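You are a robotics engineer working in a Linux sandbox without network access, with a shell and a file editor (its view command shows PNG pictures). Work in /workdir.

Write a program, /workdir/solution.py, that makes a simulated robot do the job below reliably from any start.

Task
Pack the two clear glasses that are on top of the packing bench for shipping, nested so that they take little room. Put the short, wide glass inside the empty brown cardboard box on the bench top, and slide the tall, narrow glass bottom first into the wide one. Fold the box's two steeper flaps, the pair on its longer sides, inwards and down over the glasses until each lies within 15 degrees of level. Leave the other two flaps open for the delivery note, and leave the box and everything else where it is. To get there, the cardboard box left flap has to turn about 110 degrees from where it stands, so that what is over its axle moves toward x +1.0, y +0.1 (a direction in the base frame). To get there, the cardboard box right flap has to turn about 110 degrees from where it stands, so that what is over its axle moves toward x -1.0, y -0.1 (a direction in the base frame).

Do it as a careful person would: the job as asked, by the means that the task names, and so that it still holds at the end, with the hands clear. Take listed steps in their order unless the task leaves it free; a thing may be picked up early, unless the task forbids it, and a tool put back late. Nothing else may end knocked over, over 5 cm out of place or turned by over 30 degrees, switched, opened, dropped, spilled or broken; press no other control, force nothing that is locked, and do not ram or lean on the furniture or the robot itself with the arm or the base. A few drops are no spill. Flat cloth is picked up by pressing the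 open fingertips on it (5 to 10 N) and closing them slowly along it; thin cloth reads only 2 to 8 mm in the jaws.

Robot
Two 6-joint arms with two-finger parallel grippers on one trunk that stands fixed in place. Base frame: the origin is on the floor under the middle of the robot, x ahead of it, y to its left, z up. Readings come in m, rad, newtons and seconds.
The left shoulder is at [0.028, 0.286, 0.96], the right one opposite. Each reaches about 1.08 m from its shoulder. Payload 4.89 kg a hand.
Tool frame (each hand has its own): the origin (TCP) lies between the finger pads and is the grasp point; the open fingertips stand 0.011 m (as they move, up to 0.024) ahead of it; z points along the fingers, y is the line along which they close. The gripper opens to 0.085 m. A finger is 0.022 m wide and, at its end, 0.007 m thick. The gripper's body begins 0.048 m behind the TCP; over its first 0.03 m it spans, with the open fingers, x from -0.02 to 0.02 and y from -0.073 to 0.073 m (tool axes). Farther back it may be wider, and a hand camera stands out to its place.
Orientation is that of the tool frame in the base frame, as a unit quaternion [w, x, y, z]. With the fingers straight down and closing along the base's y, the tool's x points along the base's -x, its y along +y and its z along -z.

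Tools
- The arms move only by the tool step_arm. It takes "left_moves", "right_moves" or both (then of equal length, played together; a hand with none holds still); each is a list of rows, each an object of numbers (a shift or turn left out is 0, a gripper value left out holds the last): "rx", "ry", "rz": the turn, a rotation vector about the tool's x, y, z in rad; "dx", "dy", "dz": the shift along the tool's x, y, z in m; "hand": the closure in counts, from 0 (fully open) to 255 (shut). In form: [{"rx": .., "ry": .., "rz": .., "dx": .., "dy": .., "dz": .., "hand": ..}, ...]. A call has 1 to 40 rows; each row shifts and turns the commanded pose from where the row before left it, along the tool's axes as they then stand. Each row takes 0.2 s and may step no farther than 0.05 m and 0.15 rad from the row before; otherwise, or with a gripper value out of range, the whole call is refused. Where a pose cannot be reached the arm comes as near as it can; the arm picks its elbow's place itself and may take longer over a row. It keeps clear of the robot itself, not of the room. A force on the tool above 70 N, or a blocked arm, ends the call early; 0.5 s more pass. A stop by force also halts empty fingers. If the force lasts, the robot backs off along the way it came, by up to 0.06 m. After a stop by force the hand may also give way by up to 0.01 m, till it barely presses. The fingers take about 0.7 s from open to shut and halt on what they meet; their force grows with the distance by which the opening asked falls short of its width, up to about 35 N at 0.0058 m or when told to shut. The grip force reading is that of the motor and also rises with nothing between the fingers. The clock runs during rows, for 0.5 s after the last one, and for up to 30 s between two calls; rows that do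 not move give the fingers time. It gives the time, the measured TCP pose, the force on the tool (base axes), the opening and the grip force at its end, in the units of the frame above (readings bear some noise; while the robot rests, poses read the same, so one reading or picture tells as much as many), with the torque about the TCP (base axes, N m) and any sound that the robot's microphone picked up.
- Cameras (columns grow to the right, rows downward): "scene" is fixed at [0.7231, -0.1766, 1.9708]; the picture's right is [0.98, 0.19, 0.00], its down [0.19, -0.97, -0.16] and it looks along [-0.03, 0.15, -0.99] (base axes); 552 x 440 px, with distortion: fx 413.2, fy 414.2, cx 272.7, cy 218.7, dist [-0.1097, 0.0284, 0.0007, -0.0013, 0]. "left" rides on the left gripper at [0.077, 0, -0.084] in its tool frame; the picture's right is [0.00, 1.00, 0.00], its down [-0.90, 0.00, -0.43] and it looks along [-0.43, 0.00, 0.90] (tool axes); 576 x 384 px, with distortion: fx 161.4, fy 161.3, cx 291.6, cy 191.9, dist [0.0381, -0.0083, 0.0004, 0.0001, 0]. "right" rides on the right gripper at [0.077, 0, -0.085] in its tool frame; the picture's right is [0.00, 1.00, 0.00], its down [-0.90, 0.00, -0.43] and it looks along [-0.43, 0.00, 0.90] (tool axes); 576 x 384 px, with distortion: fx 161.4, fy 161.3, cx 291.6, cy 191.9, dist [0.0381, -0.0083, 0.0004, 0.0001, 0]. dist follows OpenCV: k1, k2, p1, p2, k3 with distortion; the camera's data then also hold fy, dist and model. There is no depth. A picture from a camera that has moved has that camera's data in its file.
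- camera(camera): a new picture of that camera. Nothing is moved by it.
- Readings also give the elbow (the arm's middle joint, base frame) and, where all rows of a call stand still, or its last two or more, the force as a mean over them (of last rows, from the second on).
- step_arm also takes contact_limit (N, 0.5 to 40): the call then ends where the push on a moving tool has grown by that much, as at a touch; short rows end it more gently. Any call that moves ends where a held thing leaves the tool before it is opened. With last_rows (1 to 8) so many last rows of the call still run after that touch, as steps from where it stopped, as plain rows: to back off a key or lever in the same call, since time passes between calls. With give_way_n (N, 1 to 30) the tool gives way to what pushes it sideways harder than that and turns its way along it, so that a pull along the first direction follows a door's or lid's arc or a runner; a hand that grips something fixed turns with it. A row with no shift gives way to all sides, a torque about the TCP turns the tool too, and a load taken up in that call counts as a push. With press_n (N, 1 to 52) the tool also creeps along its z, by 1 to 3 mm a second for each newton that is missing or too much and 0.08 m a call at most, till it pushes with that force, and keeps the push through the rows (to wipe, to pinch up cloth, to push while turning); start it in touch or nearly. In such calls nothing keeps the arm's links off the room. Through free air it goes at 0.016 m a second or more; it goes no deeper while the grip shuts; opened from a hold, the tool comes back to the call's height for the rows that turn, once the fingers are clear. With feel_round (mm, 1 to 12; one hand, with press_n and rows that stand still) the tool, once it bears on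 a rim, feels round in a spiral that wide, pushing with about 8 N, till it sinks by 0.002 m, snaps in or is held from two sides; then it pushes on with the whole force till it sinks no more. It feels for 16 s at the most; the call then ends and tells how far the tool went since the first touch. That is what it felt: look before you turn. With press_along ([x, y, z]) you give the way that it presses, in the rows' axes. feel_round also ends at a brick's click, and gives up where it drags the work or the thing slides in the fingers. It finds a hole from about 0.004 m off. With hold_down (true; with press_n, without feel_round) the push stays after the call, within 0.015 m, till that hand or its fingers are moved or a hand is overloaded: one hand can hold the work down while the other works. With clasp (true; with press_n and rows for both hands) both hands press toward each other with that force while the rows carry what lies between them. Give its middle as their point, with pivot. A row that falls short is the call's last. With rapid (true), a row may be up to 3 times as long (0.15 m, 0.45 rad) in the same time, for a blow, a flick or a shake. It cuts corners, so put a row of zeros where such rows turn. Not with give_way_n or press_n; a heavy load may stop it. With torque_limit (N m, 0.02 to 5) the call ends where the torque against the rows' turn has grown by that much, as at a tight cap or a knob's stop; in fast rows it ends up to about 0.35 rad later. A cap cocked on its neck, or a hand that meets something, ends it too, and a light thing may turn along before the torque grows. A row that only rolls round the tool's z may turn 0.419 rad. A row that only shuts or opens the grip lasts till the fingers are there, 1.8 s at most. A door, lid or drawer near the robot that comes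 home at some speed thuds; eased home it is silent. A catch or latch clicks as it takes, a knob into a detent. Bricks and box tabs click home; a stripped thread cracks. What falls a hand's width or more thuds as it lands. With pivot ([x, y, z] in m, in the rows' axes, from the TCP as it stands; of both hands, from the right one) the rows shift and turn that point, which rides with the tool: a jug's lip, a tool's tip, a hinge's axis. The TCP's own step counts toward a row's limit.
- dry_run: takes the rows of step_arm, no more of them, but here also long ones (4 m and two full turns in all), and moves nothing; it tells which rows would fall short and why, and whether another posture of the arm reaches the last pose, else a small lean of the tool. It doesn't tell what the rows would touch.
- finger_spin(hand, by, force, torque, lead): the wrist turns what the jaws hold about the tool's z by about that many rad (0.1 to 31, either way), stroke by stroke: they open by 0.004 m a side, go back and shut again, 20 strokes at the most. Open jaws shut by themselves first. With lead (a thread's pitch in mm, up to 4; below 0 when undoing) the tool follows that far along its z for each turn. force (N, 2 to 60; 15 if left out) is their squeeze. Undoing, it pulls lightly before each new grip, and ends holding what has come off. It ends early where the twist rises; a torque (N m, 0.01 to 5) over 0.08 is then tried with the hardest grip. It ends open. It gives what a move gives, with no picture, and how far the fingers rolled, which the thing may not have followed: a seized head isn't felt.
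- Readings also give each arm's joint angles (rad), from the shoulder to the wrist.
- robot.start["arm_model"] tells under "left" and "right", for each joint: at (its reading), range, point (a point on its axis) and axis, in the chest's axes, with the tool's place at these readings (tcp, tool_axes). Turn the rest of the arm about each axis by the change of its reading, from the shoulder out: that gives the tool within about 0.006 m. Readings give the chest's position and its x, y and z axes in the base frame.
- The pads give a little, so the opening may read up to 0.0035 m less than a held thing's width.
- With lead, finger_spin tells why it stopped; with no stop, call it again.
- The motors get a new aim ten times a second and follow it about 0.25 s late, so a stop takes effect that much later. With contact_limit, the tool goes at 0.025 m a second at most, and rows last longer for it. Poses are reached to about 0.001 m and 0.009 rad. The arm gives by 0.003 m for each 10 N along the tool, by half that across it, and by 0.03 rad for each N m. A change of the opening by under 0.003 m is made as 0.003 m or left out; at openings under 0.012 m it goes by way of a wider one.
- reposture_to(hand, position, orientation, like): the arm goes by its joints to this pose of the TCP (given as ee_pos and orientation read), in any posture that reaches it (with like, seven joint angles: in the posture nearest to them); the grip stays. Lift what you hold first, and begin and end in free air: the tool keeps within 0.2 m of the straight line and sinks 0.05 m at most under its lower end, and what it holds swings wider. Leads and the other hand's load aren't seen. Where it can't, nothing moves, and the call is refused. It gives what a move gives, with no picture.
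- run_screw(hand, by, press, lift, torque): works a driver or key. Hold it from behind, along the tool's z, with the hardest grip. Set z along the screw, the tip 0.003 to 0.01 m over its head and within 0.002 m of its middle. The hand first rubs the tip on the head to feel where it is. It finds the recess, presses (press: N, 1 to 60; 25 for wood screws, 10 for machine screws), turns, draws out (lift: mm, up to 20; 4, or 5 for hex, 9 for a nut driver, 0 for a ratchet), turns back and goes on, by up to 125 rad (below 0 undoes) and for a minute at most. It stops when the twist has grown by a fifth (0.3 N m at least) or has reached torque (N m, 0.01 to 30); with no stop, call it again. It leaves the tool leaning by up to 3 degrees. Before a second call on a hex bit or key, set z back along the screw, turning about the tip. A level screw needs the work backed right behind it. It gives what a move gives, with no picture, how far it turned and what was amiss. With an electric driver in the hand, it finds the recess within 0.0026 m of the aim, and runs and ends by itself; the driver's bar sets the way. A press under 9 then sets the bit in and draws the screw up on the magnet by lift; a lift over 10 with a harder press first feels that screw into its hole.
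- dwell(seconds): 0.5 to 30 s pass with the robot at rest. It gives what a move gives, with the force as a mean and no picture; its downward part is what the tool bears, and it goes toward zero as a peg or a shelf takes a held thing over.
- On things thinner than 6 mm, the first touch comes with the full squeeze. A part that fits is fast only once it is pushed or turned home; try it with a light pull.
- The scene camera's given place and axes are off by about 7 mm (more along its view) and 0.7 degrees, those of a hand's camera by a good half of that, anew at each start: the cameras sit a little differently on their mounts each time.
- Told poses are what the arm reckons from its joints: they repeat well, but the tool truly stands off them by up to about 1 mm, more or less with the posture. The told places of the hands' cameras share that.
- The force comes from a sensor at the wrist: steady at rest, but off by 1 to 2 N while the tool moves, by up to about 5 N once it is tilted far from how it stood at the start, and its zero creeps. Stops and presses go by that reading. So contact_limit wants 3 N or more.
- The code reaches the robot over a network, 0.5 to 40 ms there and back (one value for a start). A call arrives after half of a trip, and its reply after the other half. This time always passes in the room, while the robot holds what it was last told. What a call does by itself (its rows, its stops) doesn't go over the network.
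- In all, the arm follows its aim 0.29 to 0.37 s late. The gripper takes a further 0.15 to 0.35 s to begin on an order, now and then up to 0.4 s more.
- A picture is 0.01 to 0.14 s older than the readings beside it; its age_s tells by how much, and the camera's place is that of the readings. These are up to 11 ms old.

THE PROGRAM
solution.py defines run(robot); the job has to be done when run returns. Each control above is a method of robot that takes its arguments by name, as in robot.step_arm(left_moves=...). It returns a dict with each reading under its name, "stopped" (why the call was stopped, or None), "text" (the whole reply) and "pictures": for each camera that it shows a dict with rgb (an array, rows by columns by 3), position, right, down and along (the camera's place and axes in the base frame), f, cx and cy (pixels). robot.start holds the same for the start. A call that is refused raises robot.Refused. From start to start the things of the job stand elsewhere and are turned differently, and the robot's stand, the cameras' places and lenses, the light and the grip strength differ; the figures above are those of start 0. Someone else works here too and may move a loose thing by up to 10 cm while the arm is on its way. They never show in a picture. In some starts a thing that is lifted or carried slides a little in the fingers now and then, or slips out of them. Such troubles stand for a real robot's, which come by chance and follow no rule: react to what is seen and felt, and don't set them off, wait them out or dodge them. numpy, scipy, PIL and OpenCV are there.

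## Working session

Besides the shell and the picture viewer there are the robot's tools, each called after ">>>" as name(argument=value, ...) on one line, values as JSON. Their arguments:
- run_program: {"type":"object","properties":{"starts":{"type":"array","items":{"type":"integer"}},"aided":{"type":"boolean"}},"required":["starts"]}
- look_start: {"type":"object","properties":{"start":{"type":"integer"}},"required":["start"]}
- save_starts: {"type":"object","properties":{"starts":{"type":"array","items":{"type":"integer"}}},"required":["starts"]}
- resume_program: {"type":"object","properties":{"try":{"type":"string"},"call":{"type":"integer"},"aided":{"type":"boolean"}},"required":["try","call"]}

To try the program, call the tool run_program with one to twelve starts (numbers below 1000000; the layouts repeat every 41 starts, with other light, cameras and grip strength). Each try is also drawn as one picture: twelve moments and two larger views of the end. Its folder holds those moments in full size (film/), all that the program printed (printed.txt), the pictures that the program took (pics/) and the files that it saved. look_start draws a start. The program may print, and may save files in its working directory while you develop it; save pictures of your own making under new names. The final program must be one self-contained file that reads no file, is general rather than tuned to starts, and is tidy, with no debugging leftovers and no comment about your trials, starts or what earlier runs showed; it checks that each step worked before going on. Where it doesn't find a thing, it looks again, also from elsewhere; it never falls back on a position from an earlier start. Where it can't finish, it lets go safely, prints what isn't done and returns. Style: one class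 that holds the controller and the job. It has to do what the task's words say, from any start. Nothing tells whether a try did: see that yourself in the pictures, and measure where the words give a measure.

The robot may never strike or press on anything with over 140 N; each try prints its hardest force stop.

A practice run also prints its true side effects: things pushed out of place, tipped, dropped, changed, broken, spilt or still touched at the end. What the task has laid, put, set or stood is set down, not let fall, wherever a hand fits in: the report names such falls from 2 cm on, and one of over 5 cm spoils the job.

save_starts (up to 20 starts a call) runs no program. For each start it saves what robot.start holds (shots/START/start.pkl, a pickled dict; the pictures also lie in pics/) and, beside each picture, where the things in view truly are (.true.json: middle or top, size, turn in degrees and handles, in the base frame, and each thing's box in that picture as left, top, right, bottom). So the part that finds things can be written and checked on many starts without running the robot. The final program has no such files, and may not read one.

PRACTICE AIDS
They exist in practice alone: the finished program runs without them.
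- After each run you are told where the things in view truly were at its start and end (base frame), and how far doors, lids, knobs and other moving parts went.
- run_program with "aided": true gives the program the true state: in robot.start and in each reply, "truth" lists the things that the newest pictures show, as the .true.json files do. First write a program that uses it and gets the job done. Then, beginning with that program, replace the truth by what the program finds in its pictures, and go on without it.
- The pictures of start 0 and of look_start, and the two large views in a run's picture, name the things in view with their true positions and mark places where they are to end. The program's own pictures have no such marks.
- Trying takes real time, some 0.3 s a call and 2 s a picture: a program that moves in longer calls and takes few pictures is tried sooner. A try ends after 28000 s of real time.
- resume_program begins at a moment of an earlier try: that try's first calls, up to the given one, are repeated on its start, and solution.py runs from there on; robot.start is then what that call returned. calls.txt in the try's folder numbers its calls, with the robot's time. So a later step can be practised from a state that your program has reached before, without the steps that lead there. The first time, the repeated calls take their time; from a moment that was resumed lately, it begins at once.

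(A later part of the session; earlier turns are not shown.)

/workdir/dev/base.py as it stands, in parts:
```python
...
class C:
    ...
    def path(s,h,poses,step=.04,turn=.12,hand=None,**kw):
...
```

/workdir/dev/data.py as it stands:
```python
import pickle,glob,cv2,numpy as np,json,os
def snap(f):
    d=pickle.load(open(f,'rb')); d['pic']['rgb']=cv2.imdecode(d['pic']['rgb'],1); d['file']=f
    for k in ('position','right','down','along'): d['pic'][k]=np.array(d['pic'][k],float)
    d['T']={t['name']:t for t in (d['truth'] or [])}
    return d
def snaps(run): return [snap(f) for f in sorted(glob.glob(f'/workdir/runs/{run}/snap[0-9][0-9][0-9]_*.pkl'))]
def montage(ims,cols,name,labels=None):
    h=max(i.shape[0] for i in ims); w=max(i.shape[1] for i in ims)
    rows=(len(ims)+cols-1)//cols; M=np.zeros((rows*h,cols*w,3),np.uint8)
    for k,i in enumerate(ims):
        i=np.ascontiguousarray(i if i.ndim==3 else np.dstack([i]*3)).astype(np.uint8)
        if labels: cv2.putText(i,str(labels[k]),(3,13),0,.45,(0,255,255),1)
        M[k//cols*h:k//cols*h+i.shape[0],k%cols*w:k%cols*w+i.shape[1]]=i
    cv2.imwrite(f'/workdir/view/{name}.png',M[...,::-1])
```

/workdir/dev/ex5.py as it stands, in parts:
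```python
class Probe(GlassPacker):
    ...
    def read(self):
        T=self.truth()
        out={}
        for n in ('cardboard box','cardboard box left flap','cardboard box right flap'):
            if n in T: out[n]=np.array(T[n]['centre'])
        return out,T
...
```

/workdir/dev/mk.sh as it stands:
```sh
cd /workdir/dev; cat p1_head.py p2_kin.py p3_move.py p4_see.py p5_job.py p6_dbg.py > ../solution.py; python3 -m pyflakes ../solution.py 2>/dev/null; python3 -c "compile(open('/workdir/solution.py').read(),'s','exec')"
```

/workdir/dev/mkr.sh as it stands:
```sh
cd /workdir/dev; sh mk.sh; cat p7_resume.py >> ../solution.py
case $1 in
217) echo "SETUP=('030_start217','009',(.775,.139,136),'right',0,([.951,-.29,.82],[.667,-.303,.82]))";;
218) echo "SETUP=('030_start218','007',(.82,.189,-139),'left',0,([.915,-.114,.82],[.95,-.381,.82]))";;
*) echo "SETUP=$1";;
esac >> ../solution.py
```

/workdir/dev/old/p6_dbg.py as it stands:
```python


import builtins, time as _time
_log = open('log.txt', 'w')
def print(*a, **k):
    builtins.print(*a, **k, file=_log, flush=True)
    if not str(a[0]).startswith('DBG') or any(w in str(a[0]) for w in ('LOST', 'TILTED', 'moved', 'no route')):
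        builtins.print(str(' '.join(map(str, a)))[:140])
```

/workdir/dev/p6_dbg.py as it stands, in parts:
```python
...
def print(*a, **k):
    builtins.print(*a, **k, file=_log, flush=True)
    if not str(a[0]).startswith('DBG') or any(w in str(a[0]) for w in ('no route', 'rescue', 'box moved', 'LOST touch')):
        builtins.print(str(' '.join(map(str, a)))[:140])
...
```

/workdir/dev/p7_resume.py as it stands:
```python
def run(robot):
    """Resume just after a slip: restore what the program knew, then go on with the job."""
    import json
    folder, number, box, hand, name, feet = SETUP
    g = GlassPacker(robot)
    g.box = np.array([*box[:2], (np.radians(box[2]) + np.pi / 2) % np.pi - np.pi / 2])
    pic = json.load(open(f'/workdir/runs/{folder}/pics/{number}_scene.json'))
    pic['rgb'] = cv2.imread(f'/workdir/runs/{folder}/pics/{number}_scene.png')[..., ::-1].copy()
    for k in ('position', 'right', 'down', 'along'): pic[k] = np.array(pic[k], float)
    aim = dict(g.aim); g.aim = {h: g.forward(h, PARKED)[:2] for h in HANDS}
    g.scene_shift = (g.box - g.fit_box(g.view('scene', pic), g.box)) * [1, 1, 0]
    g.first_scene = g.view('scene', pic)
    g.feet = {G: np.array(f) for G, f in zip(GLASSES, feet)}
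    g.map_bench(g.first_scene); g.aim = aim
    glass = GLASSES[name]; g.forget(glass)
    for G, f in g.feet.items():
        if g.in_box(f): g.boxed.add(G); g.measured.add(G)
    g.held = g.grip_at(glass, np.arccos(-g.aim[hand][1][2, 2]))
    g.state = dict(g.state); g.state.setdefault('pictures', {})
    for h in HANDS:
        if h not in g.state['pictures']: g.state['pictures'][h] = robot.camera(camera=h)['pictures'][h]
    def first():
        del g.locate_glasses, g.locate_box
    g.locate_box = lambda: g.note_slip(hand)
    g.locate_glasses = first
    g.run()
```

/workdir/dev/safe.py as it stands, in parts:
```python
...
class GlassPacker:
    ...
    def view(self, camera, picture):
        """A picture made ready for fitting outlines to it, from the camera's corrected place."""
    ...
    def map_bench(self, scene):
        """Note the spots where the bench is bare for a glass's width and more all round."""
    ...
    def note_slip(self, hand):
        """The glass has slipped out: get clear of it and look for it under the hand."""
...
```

>>> run_program(starts=[2,3,5,8,11,12,13,14], aided=true)

```text
start 2: the program ran to its end; ended at 112 s after 45 calls; force stops 0; side effects: none; picture: runs/035_start2/film.png
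truly, at the start (base frame, m): tea glass middle [0.984, -0.118, 0.866], turned 13.0 degrees; cardboard box middle [0.803, 0.092, 0.906], turned -115.0 degrees; drinking glass middle [0.816, -0.197, 0.879], turned 152.0 degrees; cardboard box left flap middle [0.858, 0.208, 1.048], turned to 25.0 degrees (shut -90.0, open 60.0); cardboard box right flap middle [0.748, -0.024, 1.048], turned to 25.0 degrees (shut -90.0, open 60.0); cardboard box front flap middle [0.645, 0.167, 1.027], turned to 60.0 degrees (shut -90.0, open 60.0)
truly, at the end (base frame, m): tea glass middle [1.101, -0.183, 0.858], turned 66.0 degrees; cardboard box middle [0.803, 0.092, 0.906], turned -115.0 degrees; drinking glass middle [0.816, -0.197, 0.879], turned 152.0 degrees; cardboard box left flap middle [0.858, 0.208, 1.048], turned to 25.0 degrees (shut -90.0, open 60.0); cardboard box right flap middle [0.748, -0.024, 1.048], turned to 25.0 degrees (shut -90.0, open 60.0)
truly, parts that move: cardboard box left flap turns from -90 (shut) to 60 (open) degrees: 25 at the start, 25 to 25 on the way, 25 at the end; cardboard box right flap turns from -90 (shut) to 60 (open) degrees: 25 at the start, 25 to 25 on the way, 25 at the end; cardboard box front flap turns from -90 (shut) to 60 (open) degrees: 60 at the start, 60 to 60 on the way, 60 at the end; cardboard box back flap turns from -90 (shut) to 60 (open) degrees: 60 at the start, 60 to 60 on the way, 60 at the end; brackets drawer slides from 0 (shut) to 312 (open) mm: 0 at the start, 0 to 0 on the way, 0 at the end; bag sealer arm turns from 36 (shut) to 0 (open) degrees: 36 at the start, 36 to 36 on the way, 36 at the end; label printer start button slides from 0 (shut) to 3 (open) mm: -0 at the start, -0 to -0 on the way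, -0 at the end
DROP short wide glass row 1
TRUE ([1.101, -0.183, 0.858], 66.0, 87)
Stopped because the short wide glass has fallen where no hand can take it. Not done: packing the glasses, folding the near flap, folding the

start 3: the program ran to its end; ended at 394 s after 162 calls; force stops 0; side effects: none; picture: runs/035_start3/film.png
truly, at the start (base frame, m): tea glass middle [0.865, -0.167, 0.866], turned -155.0 degrees; cardboard box middle [0.857, 0.125, 0.906], turned 117.0 degrees; drinking glass middle [0.652, -0.321, 0.879], turned 24.0 degrees; cardboard box left flap middle [0.914, 0.011, 1.048], turned to 25.0 degrees (shut -90.0, open 60.0); cardboard box right flap middle [0.8, 0.239, 1.048], turned to 25.0 degrees (shut -90.0, open 60.0); cardboard box back flap middle [0.701, 0.047, 1.027], turned to 60.0 degrees (shut -90.0, open 60.0)
truly, at the end (base frame, m): cardboard box middle [0.857, 0.125, 0.906], turned 117.0 degrees; cardboard box left flap middle [0.875, 0.088, 0.995], turned to -87.9 degrees (shut -90.0, open 60.0); cardboard box right flap middle [0.839, 0.162, 0.993], turned to -90.0 degrees (shut -90.0, open 60.0)
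truly, parts that move: cardboard box left flap turns from -90 (shut) to 60 (open) degrees: 25 at the start, -87.9 to 25.1 on the way, -87.9 at the end; cardboard box right flap turns from -90 (shut) to 60 (open) degrees: 25 at the start, -90 to 25 on the way, -90 at the end; cardboard box back flap turns from -90 (shut) to 60 (open) degrees: 60 at the start, 60 to 60 on the way, 60 at the end; cardboard box front flap turns from -90 (shut) to 60 (open) degrees: 60 at the start, 60 to 60 on the way, 60 at the end; hire remotes drawer slides from 0 (shut) to 312 (open) mm: 0 at the start, 0 to 0 on the way, 0 at the end; brackets drawer slides from 0 (shut) to 312 (open) mm: 0 at the start, 0 to 0 on the way, 0 at the end; bag sealer arm turns from 36 (shut) to 0 (open) degrees: 36 at the start, 36 to 36 on the way, 36 at the end
DROP short wide glass row 7
TRUE ([0.736, -0.282, 0.858], 175.0, 87)
DBG rescue right 2.18 0.0 0.0123
TRUE ([0.835, -0.306, 0.857], 159.0, 87)
DBG rescue right -0.96 0.0 0.0243
Done: the glasses are nested in the box and both steep flaps lie level.

start 5: the program ran to its end; ended at 474 s after 203 calls; force stops 0; side effects: none; picture: runs/035_start5/film.png
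truly, at the start (base frame, m): tea glass middle [0.835, -0.12, 0.866], turned -165.0 degrees; cardboard box middle [0.884, 0.155, 0.906], turned 179.0 degrees; drinking glass middle [0.642, -0.159, 0.879], turned 76.0 degrees; cardboard box left flap middle [1.012, 0.153, 1.048], turned to 25.0 degrees (shut -90.0, open 60.0); cardboard box right flap middle [0.756, 0.157, 1.048], turned to 25.0 degrees (shut -90.0, open 60.0); cardboard box back flap middle [0.881, -0.019, 1.027], turned to 60.0 degrees (shut -90.0, open 60.0)
truly, at the end (base frame, m): tea glass middle [0.877, 0.172, 0.872], turned -105.0 degrees; cardboard box middle [0.884, 0.155, 0.906], turned 179.0 degrees; cardboard box left flap middle [0.925, 0.154, 0.995], turned to -87.2 degrees (shut -90.0, open 60.0); cardboard box right flap middle [0.843, 0.156, 0.993], turned to -89.5 degrees (shut -90.0, open 60.0)
truly, parts that move: cardboard box left flap turns from -90 (shut) to 60 (open) degrees: 25 at the start, -87.2 to 25.1 on the way, -87.2 at the end; cardboard box right flap turns from -90 (shut) to 60 (open) degrees: 25 at the start, -89.5 to 25 on the way, -89.5 at the end; cardboard box back flap turns from -90 (shut) to 60 (open) degrees: 60 at the start, 60 to 60 on the way, 60 at the end; cardboard box front flap turns from -90 (shut) to 60 (open) degrees: 60 at the start, 60 to 60 on the way, 60 at the end; brackets drawer slides from 0 (shut) to 312 (open) mm: 0 at the start, 0 to 0 on the way, 0 at the end; hire remotes drawer slides from 0 (shut) to 312 (open) mm: 0 at the start, 0 to 0 on the way, 0 at the end; bag sealer arm turns from 36 (shut) to 0 (open) degrees: 36 at the start, 36 to 36 on the way, 36 at the end; label printer start button slides from 0 (shut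) to 3 (open) mm: -0 at the start, -0 to -0 on the way, -0 at the end
DROP short wide glass row 1
TRUE ([0.944, -0.22, 0.858], -122.0, 87)
DBG rescue right 1.57 0.12 0.013
TRUE ([0.782, -0.375, 0.858], -154.0, 87)
DBG rescue right -0.96 0.0 0.0243
TRUE ([0.799, -0.397, 0.858], -158.0, 87)
DBG rescue right -0.96 0.0 0.0243
Done: the glasses are nested in the box and both steep flaps lie level.

start 8: the program ran to its end; ended at 332 s after 144 calls; force stops 0; side effects: none; picture: runs/035_start8/film.png
truly, at the start (base frame, m): tea glass middle [0.944, -0.179, 0.866], turned -2.0 degrees; cardboard box middle [0.857, 0.098, 0.906], turned 43.0 degrees; drinking glass middle [0.716, -0.343, 0.879], turned 141.0 degrees; cardboard box left flap middle [0.764, 0.011, 1.048], turned to 25.0 degrees (shut -90.0, open 60.0); cardboard box right flap middle [0.95, 0.185, 1.048], turned to 25.0 degrees (shut -90.0, open 60.0)
truly, at the end (base frame, m): cardboard box middle [0.857, 0.098, 0.906], turned 43.0 degrees; cardboard box left flap middle [0.827, 0.07, 0.993], turned to -89.3 degrees (shut -90.0, open 60.0); cardboard box right flap middle [0.887, 0.126, 0.996], turned to -86.9 degrees (shut -90.0, open 60.0)
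truly, parts that move: cardboard box left flap turns from -90 (shut) to 60 (open) degrees: 25 at the start, -89.3 to 25 on the way, -89.3 at the end; cardboard box right flap turns from -90 (shut) to 60 (open) degrees: 25 at the start, -86.9 to 25.1 on the way, -86.9 at the end; cardboard box front flap turns from -90 (shut) to 60 (open) degrees: 60 at the start, 60 to 60 on the way, 60 at the end; cardboard box back flap turns from -90 (shut) to 60 (open) degrees: 60 at the start, 60 to 60 on the way, 60 at the end; brackets drawer slides from 0 (shut) to 312 (open) mm: 0 at the start, 0 to 0 on the way, 0 at the end; hire remotes drawer slides from 0 (shut) to 312 (open) mm: 0 at the start, 0 to 0 on the way, 0 at the end; bag sealer arm turns from 36 (shut) to 0 (open) degrees: 36 at the start, 36 to 36 on the way, 36 at the end; label printer start button slides from 0 (shut) to 3 (open) mm: -0 at the start, -0 to -0 on the way, -0 at the end
DROP short wide glass row 3
TRUE ([0.704, -0.241, 0.857], -73.0, 88)
DBG rescue right -0.96 -0.12 0.0233
DBG rescue left -0.96 0.0 0.0242
Done: the glasses are nested in the box and both steep flaps lie level.

start 11: the program ran to its end; ended at 388 s after 175 calls; force stops 0; side effects: none; picture: runs/035_start11/film.png
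truly, at the start (base frame, m): tea glass middle [0.937, -0.337, 0.866], turned 127.0 degrees; cardboard box middle [0.855, 0.065, 0.906], turned -74.0 degrees; drinking glass middle [0.714, -0.347, 0.879], turned -103.0 degrees; cardboard box left flap middle [0.82, 0.188, 1.048], turned to 25.0 degrees (shut -90.0, open 60.0); cardboard box right flap middle [0.89, -0.058, 1.048], turned to 25.0 degrees (shut -90.0, open 60.0); cardboard box front flap middle [0.687, 0.017, 1.027], turned to 60.0 degrees (shut -90.0, open 60.0)
truly, at the end (base frame, m): cardboard box middle [0.855, 0.065, 0.906], turned -74.0 degrees; drinking glass middle [0.817, 0.079, 0.897], turned -131.0 degrees; cardboard box left flap middle [0.844, 0.104, 0.993], turned to -89.5 degrees (shut -90.0, open 60.0); cardboard box right flap middle [0.866, 0.026, 0.996], turned to -87.2 degrees (shut -90.0, open 60.0)
truly, parts that move: cardboard box left flap turns from -90 (shut) to 60 (open) degrees: 25 at the start, -89.5 to 25.1 on the way, -89.5 at the end; cardboard box right flap turns from -90 (shut) to 60 (open) degrees: 25 at the start, -87.2 to 25.1 on the way, -87.2 at the end; cardboard box front flap turns from -90 (shut) to 60 (open) degrees: 60 at the start, 60 to 60 on the way, 60 at the end; cardboard box back flap turns from -90 (shut) to 60 (open) degrees: 60 at the start, 60 to 60 on the way, 60 at the end; hire remotes drawer slides from 0 (shut) to 312 (open) mm: 0 at the start, 0 to 0 on the way, 0 at the end; brackets drawer slides from 0 (shut) to 312 (open) mm: 0 at the start, 0 to 0 on the way, 0 at the end; bag sealer arm turns from 36 (shut) to 0 (open) degrees: 36 at the start, 36 to 36 on the way, 36 at the end
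DROP tall narrow glass row 6
TRUE ([0.932, -0.286, 0.852], -104.0, 91)
DBG rescue right 1.57 0.0 0.014
TRUE ([0.782, -0.338, 0.852], -166.0, 91)
DBG rescue right -0.96 0.0 0.0243
Done: the glasses are nested in the box and both steep flaps lie level.

start 12: the program ran to its end; ended at 282 s after 133 calls; force stops 0; side effects: none; picture: runs/035_start12/film.png
truly, at the start (base frame, m): tea glass middle [0.951, -0.29, 0.866], turned 85.0 degrees; cardboard box middle [0.775, 0.139, 0.906], turned 136.0 degrees; drinking glass middle [0.667, -0.303, 0.879], turned -69.0 degrees; cardboard box left flap middle [0.867, 0.051, 1.048], turned to 25.0 degrees (shut -90.0, open 60.0); cardboard box right flap middle [0.683, 0.227, 1.048], turned to 25.0 degrees (shut -90.0, open 60.0); cardboard box back flap middle [0.655, 0.013, 1.027], turned to 60.0 degrees (shut -90.0, open 60.0)
truly, at the end (base frame, m): tea glass middle [0.755, 0.127, 0.872], turned 85.0 degrees; cardboard box middle [0.775, 0.139, 0.906], turned 136.0 degrees; cardboard box left flap middle [0.805, 0.111, 0.995], turned to -87.9 degrees (shut -90.0, open 60.0); cardboard box right flap middle [0.745, 0.167, 0.993], turned to -90.0 degrees (shut -90.0, open 60.0)
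truly, parts that move: cardboard box left flap turns from -90 (shut) to 60 (open) degrees: 25 at the start, -87.9 to 25.1 on the way, -87.9 at the end; cardboard box right flap turns from -90 (shut) to 60 (open) degrees: 25 at the start, -90 to 25 on the way, -90 at the end; cardboard box back flap turns from -90 (shut) to 60 (open) degrees: 60 at the start, 60 to 60 on the way, 60 at the end; hire remotes drawer slides from 0 (shut) to 312 (open) mm: 0 at the start, 0 to 0 on the way, 0 at the end; cardboard box front flap turns from -90 (shut) to 60 (open) degrees: 60 at the start, 60 to 60 on the way, 60 at the end; brackets drawer slides from 0 (shut) to 312 (open) mm: 0 at the start, 0 to 0 on the way, 0 at the end; bag sealer arm turns from 36 (shut) to 0 (open) degrees: 36 at the start, 36 to 36 on the way, 36 at the end
DROP tall narrow glass row 3
TRUE ([0.952, -0.259, 0.852], -154.0, 91)
DBG rescue right -0.96 0.36 0.0214
Done: the glasses are nested in the box and both steep flaps lie level.

start 13: the program ran to its end; ended at 469 s after 209 calls; force stops 0; side effects: none; picture: runs/035_start13/film.png
truly, at the start (base frame, m): tea glass middle [0.915, -0.114, 0.866], turned 138.0 degrees; cardboard box middle [0.82, 0.189, 0.906], turned -139.0 degrees; drinking glass middle [0.95, -0.381, 0.879], turned 151.0 degrees; cardboard box left flap middle [0.916, 0.273, 1.048], turned to 25.0 degrees (shut -90.0, open 60.0); cardboard box right flap middle [0.724, 0.105, 1.048], turned to 25.0 degrees (shut -90.0, open 60.0); cardboard box front flap middle [0.706, 0.321, 1.027], turned to 60.0 degrees (shut -90.0, open 60.0)
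truly, at the end (base frame, m): cardboard box middle [0.82, 0.189, 0.906], turned -139.0 degrees; cardboard box left flap middle [0.851, 0.216, 0.997], turned to -86.2 degrees (shut -90.0, open 60.0); cardboard box right flap middle [0.789, 0.162, 0.994], turned to -88.9 degrees (shut -90.0, open 60.0)
truly, parts that move: cardboard box left flap turns from -90 (shut) to 60 (open) degrees: 25 at the start, -86.2 to 25.1 on the way, -86.2 at the end; cardboard box right flap turns from -90 (shut) to 60 (open) degrees: 25 at the start, -88.9 to 25 on the way, -88.9 at the end; cardboard box front flap turns from -90 (shut) to 60 (open) degrees: 60 at the start, 60 to 60 on the way, 60 at the end; cardboard box back flap turns from -90 (shut) to 60 (open) degrees: 60 at the start, 60 to 60 on the way, 60 at the end; brackets drawer slides from 0 (shut) to 312 (open) mm: 0 at the start, 0 to 0 on the way, 0 at the end; hire remotes drawer slides from 0 (shut) to 312 (open) mm: 0 at the start, 0 to 0 on the way, 0 at the end; bag sealer arm turns from 36 (shut) to 0 (open) degrees: 36 at the start, 36 to 36 on the way, 36 at the end
DROP short wide glass row 3
TRUE ([1.038, -0.19, 0.858], 98.0, 87)
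DBG rescue right 2.18 0.0 0.0123
TRUE ([0.808, -0.156, 0.858], -118.0, 87)
DBG rescue left -0.7 -0.12 0.0247
Done: the glasses are nested in the box and both steep flaps lie level.

start 14: the program ran to its end; ended at 346 s after 172 calls; force stops 0; side effects: none; picture: runs/035_start14/film.png
truly, at the start (base frame, m): tea glass middle [0.936, -0.234, 0.866], turned 22.0 degrees; cardboard box middle [0.818, 0.105, 0.906], turned -50.0 degrees; drinking glass middle [0.785, -0.16, 0.879], turned 151.0 degrees; cardboard box left flap middle [0.737, 0.203, 1.048], turned to 25.0 degrees (shut -90.0, open 60.0); cardboard box right flap middle [0.899, 0.007, 1.048], turned to 25.0 degrees (shut -90.0, open 60.0); cardboard box front flap middle [0.684, -0.006, 1.027], turned to 60.0 degrees (shut -90.0, open 60.0)
truly, at the end (base frame, m): tea glass middle [0.778, 0.067, 0.872], turned 51.0 degrees; cardboard box middle [0.818, 0.105, 0.906], turned -50.0 degrees; drinking glass middle [0.778, 0.068, 0.897], turned -89.0 degrees; cardboard box left flap middle [0.792, 0.137, 0.993], turned to -90.0 degrees (shut -90.0, open 60.0); cardboard box right flap middle [0.844, 0.073, 0.995], turned to -87.9 degrees (shut -90.0, open 60.0)
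truly, parts that move: cardboard box left flap turns from -90 (shut) to 60 (open) degrees: 25 at the start, -90 to 25 on the way, -90 at the end; cardboard box right flap turns from -90 (shut) to 60 (open) degrees: 25 at the start, -87.9 to 25.1 on the way, -87.9 at the end; cardboard box front flap turns from -90 (shut) to 60 (open) degrees: 60 at the start, 60 to 60 on the way, 60 at the end; cardboard box back flap turns from -90 (shut) to 60 (open) degrees: 60 at the start, 60 to 60 on the way, 60 at the end; hire remotes drawer slides from 0 (shut) to 312 (open) mm: 0 at the start, 0 to 0 on the way, 0 at the end; brackets drawer slides from 0 (shut) to 312 (open) mm: 0 at the start, 0 to 0 on the way, 0 at the end; bag sealer arm turns from 36 (shut) to 0 (open) degrees: 36 at the start, 36 to 36 on the way, 36 at the end
DROP short wide glass row 6
DROP short wide glass row 4
DROP short wide glass row 6
TRUE ([0.679, -0.311, 0.858], 58.0, 87)
DBG rescue left -0.96 0.24 0.0244
Done: the glasses are nested in the box and both steep flaps lie level.
```

```bash
cd /workdir; cp dev/safe.py solution.py
```

```text
(no output)
```

```bash
cd /workdir/dev; grep -n "rescue\|lying\|LOST\|touch at\|TRUE\|relay spot\|slid\|moved" ../runs/035_start5/log.txt | cut -c1-130 | head -30; awk '/DBG rescue right -0.96/{n++} n==1' ../runs/035_start5/log.txt | head -32 | cut -c1-190; cat > chd.py <<'E'
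import sys
from data import *
ims=[];labs=[]
for r in sorted(glob.glob('/workdir/runs/'+sys.argv[1]+'_*'),key=lambda r:int(r.split('start')[1])):
    S=[s for s in snaps(os.path.basename(r)) if s['tag'].startswith('measure') and s['name']!='scene']
    if not S: continue
    s=S[-1]; c=s['pic']['rgb'][110:330,170:410].astype(float); c=np.clip(c*(112/max(c.mean(),1)),0,255).astype(np.uint8)
    ims.append(cv2.resize(c,None,fx=1.2,fy=1.2,interpolation=cv2.INTER_CUBIC)); labs.append(r.split('start')[1])
    print(labs[-1],[(s['T'][n]['centre'],s['T'][n].get('tilt')) for n in ('tea glass','drinking glass') if n in s['T']])
montage(ims,4,'m',labs)
E
python3 chd.py 035
```

```text
34:DBG  relay spot [ 0.75 -0.22  0.82] [0.0253]
38:DBG LOST short wide glass [ 0.81195728 -0.16814964  0.93525166]
51:DBG LOST sight short wide glass
52:TRUE ([0.944, -0.22, 0.858], -122.0, 87)
85:DBG    lying 6 0.29 [ 0.9382 -0.2136  5.7575]
86:DBG rescue right 1.57 0.12 0.013
92:DBG   look 18 right rescue<recover
93:DBG    lying 7 0.38 [ 0.9446 -0.2192  5.7758]
101:TRUE ([0.782, -0.375, 0.858], -154.0, 87)
136:DBG    lying 6 0.28 [ 0.7844 -0.3733  5.2055]
137:DBG rescue right -0.96 0.0 0.0243
142:DBG   look 25 right rescue<recover
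143:DBG    lying 7 0.42 [ 0.783  -0.3741  5.2208]
147:DBG LOST short wide glass [ 0.76089966 -0.33384752  0.90837716]
161:DBG LOST sight short wide glass
162:TRUE ([0.799, -0.397, 0.858], -158.0, 87)
196:DBG    lying 6 0.29 [ 0.8005 -0.3955  5.1573]
197:DBG rescue right -0.96 0.0 0.0243
202:DBG   look 36 right rescue<recover
203:DBG    lying 7 0.45 [ 0.8001 -0.3967  5.1544]
207:DBG  relay spot [ 0.81 -0.43  0.82] [0.0341]
221:DBG  touch at 0.005866233869798121
240:DBG  relay spot [ 0.69 -0.28  0.82] [0.0259]
256:DBG  touch at 0.0007479899287354819
286:DBG slid short wide glass [-2.9  1.6 -1.8]
295:DBG  touch at 0.003679963569637623
331:DBG  touch at 0.002734218433202207
DBG rescue right -0.96 0.0 0.0243
DBG  route left clear [155.5 115.  115. ]
DBG   send left 12 t 200.7 [-0.  -0.4  0.3] [0.5 1.5 2.2] [0.5, -0.2, 0.2] 0.0851  []
DBG  route right clear [114.9  35.   35. ]
DBG   send right 24 t 206.5 [ 0.  -0.1 -0.3] [-2.   1.8 -3.6] [0.2, 1.4, 0.0] 0.0851  []
DBG   look 25 right rescue<recover
DBG    lying 7 0.42 [ 0.783  -0.3741  5.2208]
DBG   send right 4 t 214.0 [ 0.4  0.1 -0.1] [-6.   2.3  2.9] [1.5, 0.5, 0.1] 0.0851  []
DBG   send right 11 t 216.8 [0.2 0.1 0.6] [-5.8  0.2  2. ] [1.0, 0.9, 0.8] 0.0851  []
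DBG   send right 6 t 220.3 [0.1 0.  0.7] [-1.6 -0.7 -2.2] [0.3, 0.8, 0.0] 0.0671 stopped in row 6 (right hand): the held thing left the tool; the commanded pose is now the measured one []
DBG LOST short wide glass [ 0.76089966 -0.33384752  0.90837716]
DBG   send right 5 t 222.0 [-0.1  0.   0.2] [-5.6 -0.3 -3.1] [0.2, 1.5, 0.4] 0.0  []
DBG   look 26 right measure<note_slip
DBG    glass right short 0.02 0.09 [ 0.7693 -0.3275  0.82  ]
DBG   send right 5 t 225.4 [-0.2  0.  -0.2] [-4.5 -0.2 -2.5] [0.4, 1.1, 0.5] 0.0851  []
DBG   look 27 right measure<note_slip
DBG    glass right short 0.02 0.1 [ 0.7676 -0.3262  0.82  ]
DBG   send right 5 t 227.2 [-0.2 -0.2  0.2] [-3.6 -0.2 -2. ] [0.6, 1.6, 0.6] 0.0851  []
DBG   look 28 right measure<note_slip
DBG   look 29 scene measure<note_slip
DBG    glass right short 0.02 0.1 [ 0.7582 -0.3291  0.82  ]
DBG    glass scene short 0.02 0.09 [ 0.7624 -0.3151  0.82  ]
DBG    glass scene short 0.12 0.2 [ 0.8341 -0.4098  0.82  ]
DBG    glass right short 0.12 0.18 [ 0.7473 -0.4494  0.82  ]
DBG LOST sight short wide glass
TRUE ([0.799, -0.397, 0.858], -158.0, 87)
DBG  route right clear [ 61.2  61.2 115. ]
DBG   send right 15 t 231.7 [ 0.1 -0.1 -0. ] [-0.9  3.7  1.6] [-0.3, 0.1, 0.2] 0.0851  []
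DBG   look 30 scene tour<locate_glasses
DBG    glass scene short 0.28 0.33 [1.1086 0.402  0.82  ]
DBG  route right clear [114.9  96.7  96.7]
DBG   send right 18 t 236.5 [-1.  -0.1 -0.9] [-1.7 -2.8 -4.3] [-0.4, -0.5, -0.5] 0.0851  []
2 [([1.101, -0.183, 0.858], 87), ([0.816, -0.197, 0.879], 0)]
3 [([0.815, 0.102, 0.872], 0), ([0.815, 0.101, 0.897], 0)]
5 [([0.877, 0.172, 0.872], 0), ([0.879, 0.172, 0.897], 0)]
8 [([0.857, 0.094, 0.872], 0), ([0.858, 0.094, 0.897], 0)]
11 [([0.817, 0.081, 0.872], 0), ([0.817, 0.079, 0.897], 0)]
12 [([0.755, 0.127, 0.872], 0), ([0.755, 0.126, 0.897], 0)]
13 [([0.82, 0.186, 0.872], 0), ([0.821, 0.186, 0.897], 0)]
14 [([0.778, 0.067, 0.872], 0), ([0.778, 0.068, 0.897], 0)]
```

```bash
cd /workdir/dev; sed -i "s/for w in ('no route', 'rescue', 'box moved', 'LOST touch')/for w in ('no route', 'rescue', 'box moved', 'LOST t', 'LOST sh')/" p6_dbg.py; sh mk.sh
```

```text
(no output)
```

>>> run_program(starts=[217,218,236,17,0], aided=true)

```text
start 217: the program ran to its end; ended at 129 s after 67 calls; force stops 0; side effects: none; picture: runs/036_start217/film.png
truly, at the start (base frame, m): tea glass middle [0.951, -0.29, 0.866], turned 85.0 degrees; cardboard box middle [0.775, 0.139, 0.906], turned 136.0 degrees; drinking glass middle [0.667, -0.303, 0.879], turned -69.0 degrees; cardboard box left flap middle [0.867, 0.051, 1.048], turned to 25.0 degrees (shut -90.0, open 60.0); cardboard box right flap middle [0.683, 0.227, 1.048], turned to 25.0 degrees (shut -90.0, open 60.0); cardboard box back flap middle [0.655, 0.013, 1.027], turned to 60.0 degrees (shut -90.0, open 60.0)
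truly, at the end (base frame, m): tea glass middle [0.756, 0.132, 0.872], turned 134.0 degrees; cardboard box middle [0.775, 0.139, 0.906], turned 136.0 degrees; drinking glass middle [0.757, 0.131, 0.897], turned -116.0 degrees; cardboard box left flap middle [0.805, 0.111, 0.995], turned to -87.6 degrees (shut -90.0, open 60.0); cardboard box right flap middle [0.745, 0.167, 0.993], turned to -89.8 degrees (shut -90.0, open 60.0)
truly, parts that move: cardboard box left flap turns from -90 (shut) to 60 (open) degrees: 25 at the start, -87.6 to 25.1 on the way, -87.6 at the end; cardboard box right flap turns from -90 (shut) to 60 (open) degrees: 25 at the start, -89.8 to 25 on the way, -89.8 at the end; cardboard box back flap turns from -90 (shut) to 60 (open) degrees: 60 at the start, 60 to 60 on the way, 60 at the end; cardboard box front flap turns from -90 (shut) to 60 (open) degrees: 60 at the start, 60 to 60 on the way, 60 at the end; hire remotes drawer slides from 0 (shut) to 312 (open) mm: 0 at the start, 0 to 0 on the way, 0 at the end; brackets drawer slides from 0 (shut) to 312 (open) mm: 0 at the start, 0 to 0 on the way, 0 at the end
Done: the glasses are nested in the box and both steep flaps lie level.

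start 218: the program ran to its end; ended at 241 s after 127 calls; force stops 0; side effects: none; picture: runs/036_start218/film.png
truly, at the start (base frame, m): tea glass middle [0.915, -0.114, 0.866], turned 138.0 degrees; cardboard box middle [0.82, 0.189, 0.906], turned -139.0 degrees; drinking glass middle [0.95, -0.381, 0.879], turned 151.0 degrees; cardboard box left flap middle [0.916, 0.273, 1.048], turned to 25.0 degrees (shut -90.0, open 60.0); cardboard box right flap middle [0.724, 0.105, 1.048], turned to 25.0 degrees (shut -90.0, open 60.0)
truly, at the end (base frame, m): cardboard box middle [0.82, 0.189, 0.906], turned -139.0 degrees; cardboard box left flap middle [0.851, 0.216, 0.995], turned to -87.9 degrees (shut -90.0, open 60.0); cardboard box right flap middle [0.789, 0.162, 0.993], turned to -90.0 degrees (shut -90.0, open 60.0)
truly, parts that move: cardboard box left flap turns from -90 (shut) to 60 (open) degrees: 25 at the start, -87.9 to 25.1 on the way, -87.9 at the end; cardboard box right flap turns from -90 (shut) to 60 (open) degrees: 25 at the start, -90 to 25 on the way, -90 at the end; cardboard box back flap turns from -90 (shut) to 60 (open) degrees: 60 at the start, 60 to 60 on the way, 60 at the end; cardboard box front flap turns from -90 (shut) to 60 (open) degrees: 60 at the start, 60 to 60 on the way, 60 at the end; brackets drawer slides from 0 (shut) to 312 (open) mm: 0 at the start, 0 to 0 on the way, 0 at the end; hire remotes drawer slides from 0 (shut) to 312 (open) mm: 0 at the start, 0 to 0 on the way, 0 at the end; bag sealer arm turns from 36 (shut) to 0 (open) degrees: 36 at the start, 36 to 36 on the way, 36 at the end
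Done: the glasses are nested in the box and both steep flaps lie level.

start 236: the program ran to its end; ended at 186 s after 94 calls; force stops 0; side effects: none; picture: runs/036_start236/film.png
truly, at the start (base frame, m): tea glass middle [0.888, -0.024, 0.866], turned 1.0 degrees; cardboard box middle [0.747, 0.195, 0.906], turned -113.0 degrees; drinking glass middle [0.648, -0.238, 0.879], turned -76.0 degrees; cardboard box left flap middle [0.797, 0.313, 1.048], turned to 25.0 degrees (shut -90.0, open 60.0); cardboard box right flap middle [0.697, 0.077, 1.048], turned to 25.0 degrees (shut -90.0, open 60.0); cardboard box front flap middle [0.587, 0.263, 1.027], turned to 60.0 degrees (shut -90.0, open 60.0)
truly, at the end (base frame, m): cardboard box middle [0.747, 0.195, 0.906], turned -113.0 degrees; cardboard box left flap middle [0.763, 0.233, 0.995], turned to -87.6 degrees (shut -90.0, open 60.0); cardboard box right flap middle [0.731, 0.157, 0.993], turned to -89.8 degrees (shut -90.0, open 60.0); cardboard box front flap middle [0.587, 0.263, 1.027], turned to 60.0 degrees (shut -90.0, open 60.0)
truly, parts that move: cardboard box left flap turns from -90 (shut) to 60 (open) degrees: 25 at the start, -87.6 to 25.1 on the way, -87.6 at the end; cardboard box right flap turns from -90 (shut) to 60 (open) degrees: 25 at the start, -89.8 to 25.1 on the way, -89.8 at the end; cardboard box front flap turns from -90 (shut) to 60 (open) degrees: 60 at the start, 60 to 60 on the way, 60 at the end; cardboard box back flap turns from -90 (shut) to 60 (open) degrees: 60 at the start, 60 to 60 on the way, 60 at the end; brackets drawer slides from 0 (shut) to 312 (open) mm: 0 at the start, 0 to 0 on the way, 0 at the end; hire remotes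 drawer slides from 0 (shut) to 312 (open) mm: 0 at the start, 0 to 0 on the way, 0 at the end; bag sealer arm turns from 36 (shut) to 0 (open) degrees: 36 at the start, 36 to 36 on the way, 36 at the end
Done: the glasses are nested in the box and both steep flaps lie level.

start 17: the program ran to its end; ended at 205 s after 115 calls; force stops 0; side effects: none; picture: runs/036_start17/film.png
truly, at the start (base frame, m): tea glass middle [0.974, 0.023, 0.866], turned -133.0 degrees; cardboard box middle [0.819, 0.226, 0.906], turned 91.0 degrees; drinking glass middle [0.84, -0.004, 0.879], turned -139.0 degrees; cardboard box left flap middle [0.821, 0.098, 1.048], turned to 25.0 degrees (shut -90.0, open 60.0); cardboard box right flap middle [0.817, 0.354, 1.048], turned to 25.0 degrees (shut -90.0, open 60.0); cardboard box back flap middle [0.645, 0.224, 1.027], turned to 60.0 degrees (shut -90.0, open 60.0)
truly, at the end (base frame, m): cardboard box middle [0.819, 0.226, 0.906], turned 91.0 degrees; cardboard box left flap middle [0.82, 0.185, 0.995], turned to -87.9 degrees (shut -90.0, open 60.0); cardboard box right flap middle [0.819, 0.267, 0.993], turned to -90.0 degrees (shut -90.0, open 60.0)
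truly, parts that move: cardboard box left flap turns from -90 (shut) to 60 (open) degrees: 25 at the start, -87.9 to 25.1 on the way, -87.9 at the end; cardboard box right flap turns from -90 (shut) to 60 (open) degrees: 25 at the start, -90 to 25 on the way, -90 at the end; cardboard box back flap turns from -90 (shut) to 60 (open) degrees: 60 at the start, 60 to 60 on the way, 60 at the end; cardboard box front flap turns from -90 (shut) to 60 (open) degrees: 60 at the start, 60 to 60 on the way, 60 at the end; brackets drawer slides from 0 (shut) to 312 (open) mm: 0 at the start, 0 to 0 on the way, 0 at the end; hire remotes drawer slides from 0 (shut) to 312 (open) mm: 0 at the start, 0 to 0 on the way, 0 at the end; bag sealer arm turns from 36 (shut) to 0 (open) degrees: 36 at the start, 36 to 36 on the way, 36 at the end
Done: the glasses are nested in the box and both steep flaps lie level.

start 0: the program ran to its end; ended at 236 s after 125 calls; force stops 0; side effects: none; picture: runs/036_start0/film.png
truly, at the start (base frame, m): tea glass middle [0.998, -0.206, 0.866], turned -99.0 degrees; cardboard box middle [0.879, 0.043, 0.906], turned 4.0 degrees; drinking glass middle [0.876, -0.28, 0.879], turned -41.0 degrees; cardboard box left flap middle [0.751, 0.035, 1.048], turned to 25.0 degrees (shut -90.0, open 60.0); cardboard box right flap middle [1.007, 0.051, 1.048], turned to 25.0 degrees (shut -90.0, open 60.0); cardboard box front flap middle [0.89, -0.131, 1.027], turned to 60.0 degrees (shut -90.0, open 60.0)
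truly, at the end (base frame, m): cardboard box middle [0.879, 0.043, 0.906], turned 4.0 degrees; cardboard box left flap middle [0.838, 0.04, 0.993], turned to -89.9 degrees (shut -90.0, open 60.0); cardboard box right flap middle [0.92, 0.046, 0.995], turned to -87.8 degrees (shut -90.0, open 60.0)
truly, parts that move: cardboard box left flap turns from -90 (shut) to 60 (open) degrees: 25 at the start, -89.9 to 25.1 on the way, -89.9 at the end; cardboard box right flap turns from -90 (shut) to 60 (open) degrees: 25 at the start, -87.8 to 25.1 on the way, -87.8 at the end; cardboard box front flap turns from -90 (shut) to 60 (open) degrees: 60 at the start, 60 to 60 on the way, 60 at the end; cardboard box back flap turns from -90 (shut) to 60 (open) degrees: 60 at the start, 60 to 60 on the way, 60 at the end; hire remotes drawer slides from 0 (shut) to 312 (open) mm: 0 at the start, 0 to 0 on the way, 0 at the end; brackets drawer slides from 0 (shut) to 312 (open) mm: 0 at the start, 0 to 0 on the way, 0 at the end; bag sealer arm turns from 36 (shut) to 0 (open) degrees: 36 at the start, 36 to 36 on the way, 36 at the end
Done: the glasses are nested in the box and both steep flaps lie level.
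```

```bash
cd /workdir; cp dev/safe.py solution.py; cd dev; python3 chd.py 036
```

```text
0 [([0.859, 0.066, 0.872], 0), ([0.86, 0.068, 0.897], 0)]
17 [([0.809, 0.241, 0.872], 0), ([0.81, 0.24, 0.897], 0)]
217 [([0.756, 0.132, 0.872], 0), ([0.757, 0.131, 0.897], 0)]
218 [([0.815, 0.191, 0.872], 0), ([0.816, 0.19, 0.897], 0)]
236 [([0.75, 0.209, 0.872], 0), ([0.748, 0.208, 0.897], 0)]
```

```bash
cd /workdir/dev; python3 - <<'E'
s=open('p7_resume.py').read()
s=s.replace("g.first_scene = g.view('scene', pic)","scene = g.view('scene', pic)").replace("g.map_bench(g.first_scene)","g.map_bench(scene)")
i=s.index("    def first():")
s=s[:i]+'''    def first(view):
        del g.locate_glasses, g.locate_box, g.sight_glasses, g.map_bench
    g.locate_box = lambda: g.note_slip(hand)
    g.locate_glasses = lambda: [scene]
    g.sight_glasses = lambda *a: True
    g.map_bench = first
    g.run()
'''
open('p7_resume.py','w').write(s)
E
sh mkr.sh 217
```

```text
(no output)
```

>>> resume_program(try="030_start217", call=18, aided=true)

```text
start 217: the program ran to its end; ended at 2066 s after 550 calls; force stops 0; side effects: none; picture: runs/037_start217/film.png
truly, at the start (base frame, m): tea glass middle [0.951, -0.29, 0.866], turned 85.0 degrees; cardboard box middle [0.775, 0.139, 0.906], turned 136.0 degrees; drinking glass middle [0.667, -0.303, 0.879], turned -69.0 degrees; cardboard box left flap middle [0.867, 0.051, 1.048], turned to 25.0 degrees (shut -90.0, open 60.0); cardboard box right flap middle [0.683, 0.227, 1.048], turned to 25.0 degrees (shut -90.0, open 60.0); cardboard box back flap middle [0.655, 0.013, 1.027], turned to 60.0 degrees (shut -90.0, open 60.0)
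truly, at the end (base frame, m): tea glass middle [0.966, -0.358, 0.858], turned 29.0 degrees; cardboard box middle [0.775, 0.139, 0.906], turned 136.0 degrees; drinking glass middle [0.667, -0.303, 0.879], turned -69.0 degrees; cardboard box left flap middle [0.867, 0.051, 1.048], turned to 25.0 degrees (shut -90.0, open 60.0); cardboard box right flap middle [0.683, 0.227, 1.048], turned to 25.0 degrees (shut -90.0, open 60.0)
truly, parts that move: cardboard box left flap turns from -90 (shut) to 60 (open) degrees: 25 at the start, 25 to 25 on the way, 25 at the end; cardboard box right flap turns from -90 (shut) to 60 (open) degrees: 25 at the start, 25 to 25 on the way, 25 at the end; cardboard box back flap turns from -90 (shut) to 60 (open) degrees: 60 at the start, 60 to 60 on the way, 60 at the end; hire remotes drawer slides from 0 (shut) to 312 (open) mm: 0 at the start, 0 to 0 on the way, 0 at the end; cardboard box front flap turns from -90 (shut) to 60 (open) degrees: 60 at the start, 60 to 60 on the way, 60 at the end; bag sealer arm turns from 36 (shut) to 0 (open) degrees: 36 at the start, 36 to 36 on the way, 36 at the end
DBG rescue right -0.96 0.0 0.0243
DBG rescue right -0.96 0.36 0.0234
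DBG rescue right -0.96 0.0 0.0243
DBG rescue right -0.96 0.48 0.0224
DBG rescue right -0.96 0.0 0.0243
DBG rescue right -0.96 0.48 0.0224
DBG rescue right -0.96 0.0 0.0243
DBG rescue right -0.96 0.36 0.0234
DBG rescue right -0.96 0.0 0.0243
DBG rescue right -0.96 0.48 0.0224
DBG rescue right -0.96 0.0 0.0243
DBG rescue right -0.96 0.48 0.0224
DBG rescue right -0.96 0.0 0.0243
DBG rescue right -0.96 0.48 0.0224
DBG rescue right -0.96 0.0 0.0243
DBG rescue right -0.96 0.48 0.0224
DBG rescue right -0.96 0.0 0.0243
DBG rescue right -0.96 0.48 0.0224
DBG rescue right -0.96 0.0 0.0243
DBG rescue right -0.96 0.48 0.0224
DBG rescue right -0.96 0.0 0.0243
DBG rescue right -0.96 0.48 0.0224
DBG rescue right -0.96 0.0 0.0243
DBG rescue right -0.96 0.48 0.0224
DBG rescue right -0.96 0.0 0.0243
DBG rescue right -0.96 0.48 0.0224
DBG rescue right -0.96 0.0 0.0243
DBG rescue right -0.96 0.48 0.0224
DBG rescue right -0.96 0.0 0.0243
DBG rescue right -0.96 0.48 0.0224
DBG rescue right -0.96 0.0 0.0243
DBG rescue right -0.96 0.48 0.0224
DBG rescue right -0.96 0.0 0.0243
DBG rescue right -0.96 0.48 0.0224
DBG rescue right -0.96 0.0 0.0243
DBG rescue right -0.96 0.36 0.0234
DBG rescue right -0.96 0.0 0.0243
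DBG rescue right -0.96 0.36 0.0229
DBG rescue right -0.96 0.0 0.0243
DBG rescue right -0.96 0.48 0.0224
Stopped because the glasses couldn't be brought to their places. Not done: packing the glasses, folding the near flap, folding the far flap,
```

```bash
cd /workdir/dev; sh mkr.sh 218
```

```text
(no output)
```

>>> resume_program(try="030_start218", call=41, aided=true)

```text
start 218: the program ran to its end; ended at 1601 s after 456 calls; force stops 0; side effects: none; picture: runs/038_start218/film.png
truly, at the start (base frame, m): tea glass middle [0.915, -0.114, 0.866], turned 138.0 degrees; cardboard box middle [0.82, 0.189, 0.906], turned -139.0 degrees; drinking glass middle [0.95, -0.381, 0.879], turned 151.0 degrees; cardboard box left flap middle [0.916, 0.273, 1.048], turned to 25.0 degrees (shut -90.0, open 60.0); cardboard box right flap middle [0.724, 0.105, 1.048], turned to 25.0 degrees (shut -90.0, open 60.0)
truly, at the end (base frame, m): tea glass middle [0.773, -0.127, 0.858], turned 140.0 degrees; cardboard box middle [0.842, 0.216, 0.906], turned -129.0 degrees; drinking glass middle [0.95, -0.381, 0.879], turned 151.0 degrees; cardboard box left flap middle [0.923, 0.316, 1.048], turned to 25.4 degrees (shut -90.0, open 60.0); cardboard box right flap middle [0.761, 0.116, 1.047], turned to 26.4 degrees (shut -90.0, open 60.0)
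truly, parts that move: cardboard box left flap turns from -90 (shut) to 60 (open) degrees: 25 at the start, 25 to 25.4 on the way, 25.4 at the end; cardboard box right flap turns from -90 (shut) to 60 (open) degrees: 25 at the start, 25 to 26.4 on the way, 26.4 at the end; cardboard box back flap turns from -90 (shut) to 60 (open) degrees: 60 at the start, 60 to 60 on the way, 60 at the end; cardboard box front flap turns from -90 (shut) to 60 (open) degrees: 60 at the start, 60 to 60 on the way, 60 at the end; brackets drawer slides from 0 (shut) to 312 (open) mm: 0 at the start, 0 to 0 on the way, 0 at the end; hire remotes drawer slides from 0 (shut) to 312 (open) mm: 0 at the start, 0 to 0 on the way, 0 at the end; bag sealer arm turns from 36 (shut) to 0 (open) degrees: 36 at the start, 36 to 36 on the way, 36 at the end; label printer start button slides from 0 (shut) to 3 (open) mm: -0 at the start, -0 to -0 on the way, -0 at the end
DBG box moved [0.82       0.189      0.71558499] [0.84006106 0.20961879 0.86649583]
DBG rescue left 2.44 0.0 0.0137
DBG rescue left 2.44 0.0 0.0137
DBG rescue left 2.44 0.0 0.0137
DBG rescue left 2.44 0.0 0.0137
DBG rescue left 2.44 0.0 0.0137
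DBG rescue left 2.44 0.0 0.0137
DBG rescue left 2.44 0.0 0.0137
DBG rescue left 2.44 0.0 0.0137
DBG rescue left 2.44 0.0 0.0137
DBG rescue left 2.44 0.0 0.0137
DBG rescue left 2.44 0.0 0.0137
DBG rescue left 2.44 0.0 0.0137
DBG rescue left 2.44 0.0 0.0137
DBG rescue left 2.44 0.0 0.0137
DBG rescue left 2.44 0.0 0.0137
DBG rescue left 2.18 0.0 0.0143
DBG rescue left 2.18 0.0 0.0143
DBG rescue left 2.18 0.0 0.0143
DBG rescue left 2.18 0.0 0.0143
DBG rescue left 2.18 0.0 0.0143
Stopped because the glasses couldn't be brought to their places. Not done: packing the glasses, folding the near flap, folding the far flap,
```

```bash
cd /workdir; cp dev/safe.py solution.py; cd dev; python3 chd.py 037; python3 chd.py 038
```

```text
217 [([0.966, -0.358, 0.858], 87), ([0.667, -0.303, 0.879], 0)]
218 [([0.825, 0.019, 0.857], 87), ([0.95, -0.381, 0.879], 0)]
```

```bash
cd /workdir; md5sum solution.py dev/safe.py dev/final_v030.py; echo; awk '/DBG rescue/{n++} n>=1 && n<=2' runs/037_start217/log.txt | head -24 | cut -c1-230; echo ...; grep "lying" runs/037_start217/log.txt | head -9
```

```text
7ed3c6ab3822017f3adeeab9b8fc170c  solution.py
7ed3c6ab3822017f3adeeab9b8fc170c  dev/safe.py
7ed3c6ab3822017f3adeeab9b8fc170c  dev/final_v030.py

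DBG rescue right -0.96 0.0 0.0243
DBG  route left clear [176.7 115.  115. ]
DBG   send left 9 t 109.2 [-0.  0. -0.] [-3.6  5.3 -0.5] [-0.1, 0.1, 0.3] 0.0851  []
DBG  route right clear [115.  35.  35.]
DBG   send right 22 t 114.6 [ 0.3  0.2 -0. ] [ 1.6  0.4 -1.2] [-0.3, 0.1, -0.4] 0.0851  []
DBG   look 12 right rescue<recover
DBG    lying 8 0.35 [ 0.9671 -0.3578  5.0946]
DBG rescue right -0.96 0.36 0.0234
DBG  route right clear [35.  34.6 35. ]
DBG   send right 33 t 128.6 [ 0.4 -0.  -0.3] [-0.4  3.3  1.6] [-0.1, 0.2, -0.5] 0.0851  []
DBG   look 13 right rescue<recover
DBG    lying 9 0.38 [ 0.9678 -0.3575  5.1145]
DBG   send right 4 t 137.6 [0.2 0.2 0. ] [0.4 2.7 1.5] [-0.3, 0.6, -1.0] 0.0851  []
DBG   send right 11 t 139.4 [-9.1 -4.2 26.2] [2.  1.2 1.5] [-0.1, 0.8, 1.1] 0.0851 stopped in row 6 (right hand): the force on the tool changed by as much as was asked; the commanded pose now l []
DBG   send right 5 t 141.8 [ 0.2 -0.4  0.1] [-1.   0.3  0.3] [-0.1, 0.0, -0.9] 0.0851  []
DBG  route right clear [ 35.  35. 115.]
DBG   send right 25 t 147.8 [ 0.4  0.8 -0.1] [ 0.6 -0.5  2. ] [-0.3, -0.2, 0.2] 0.0851  []
DBG   look 14 scene tour<locate_glasses
DBG    glass scene short 0.28 0.3 [1.1025 0.4853 0.82  ]
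DBG  route right clear [115.2 115.2 124. ]
DBG   send right 17 t 152.5 [-0.1 -0.5  0.2] [-2.5 -1.1 -4.6] [-0.5, -0.1, -0.3] 0.0851  []
DBG   look 15 right tour<locate_glasses
DBG    box right 163 0.69 [ 0.7739  0.1381 -0.7546]
DBG    glass right short 0.28 0.34 [ 0.7633 -0.2903  0.82  ]
...
DBG    lying 7 0.29 [ 0.9695 -0.364   1.9691]
DBG    lying 8 0.35 [ 0.9671 -0.3578  5.0946]
DBG    lying 9 0.38 [ 0.9678 -0.3575  5.1145]
DBG    lying 7 0.3 [ 0.9693 -0.364   1.9722]
DBG    lying 8 0.35 [ 0.9674 -0.357   5.1039]
DBG    lying 9 0.38 [ 0.9674 -0.3578  5.1105]
DBG    lying 7 0.29 [ 0.9695 -0.3639  1.9724]
DBG    lying 8 0.34 [ 0.9676 -0.3574  5.1141]
DBG    lying 9 0.38 [ 0.9672 -0.3576  5.1127]
```

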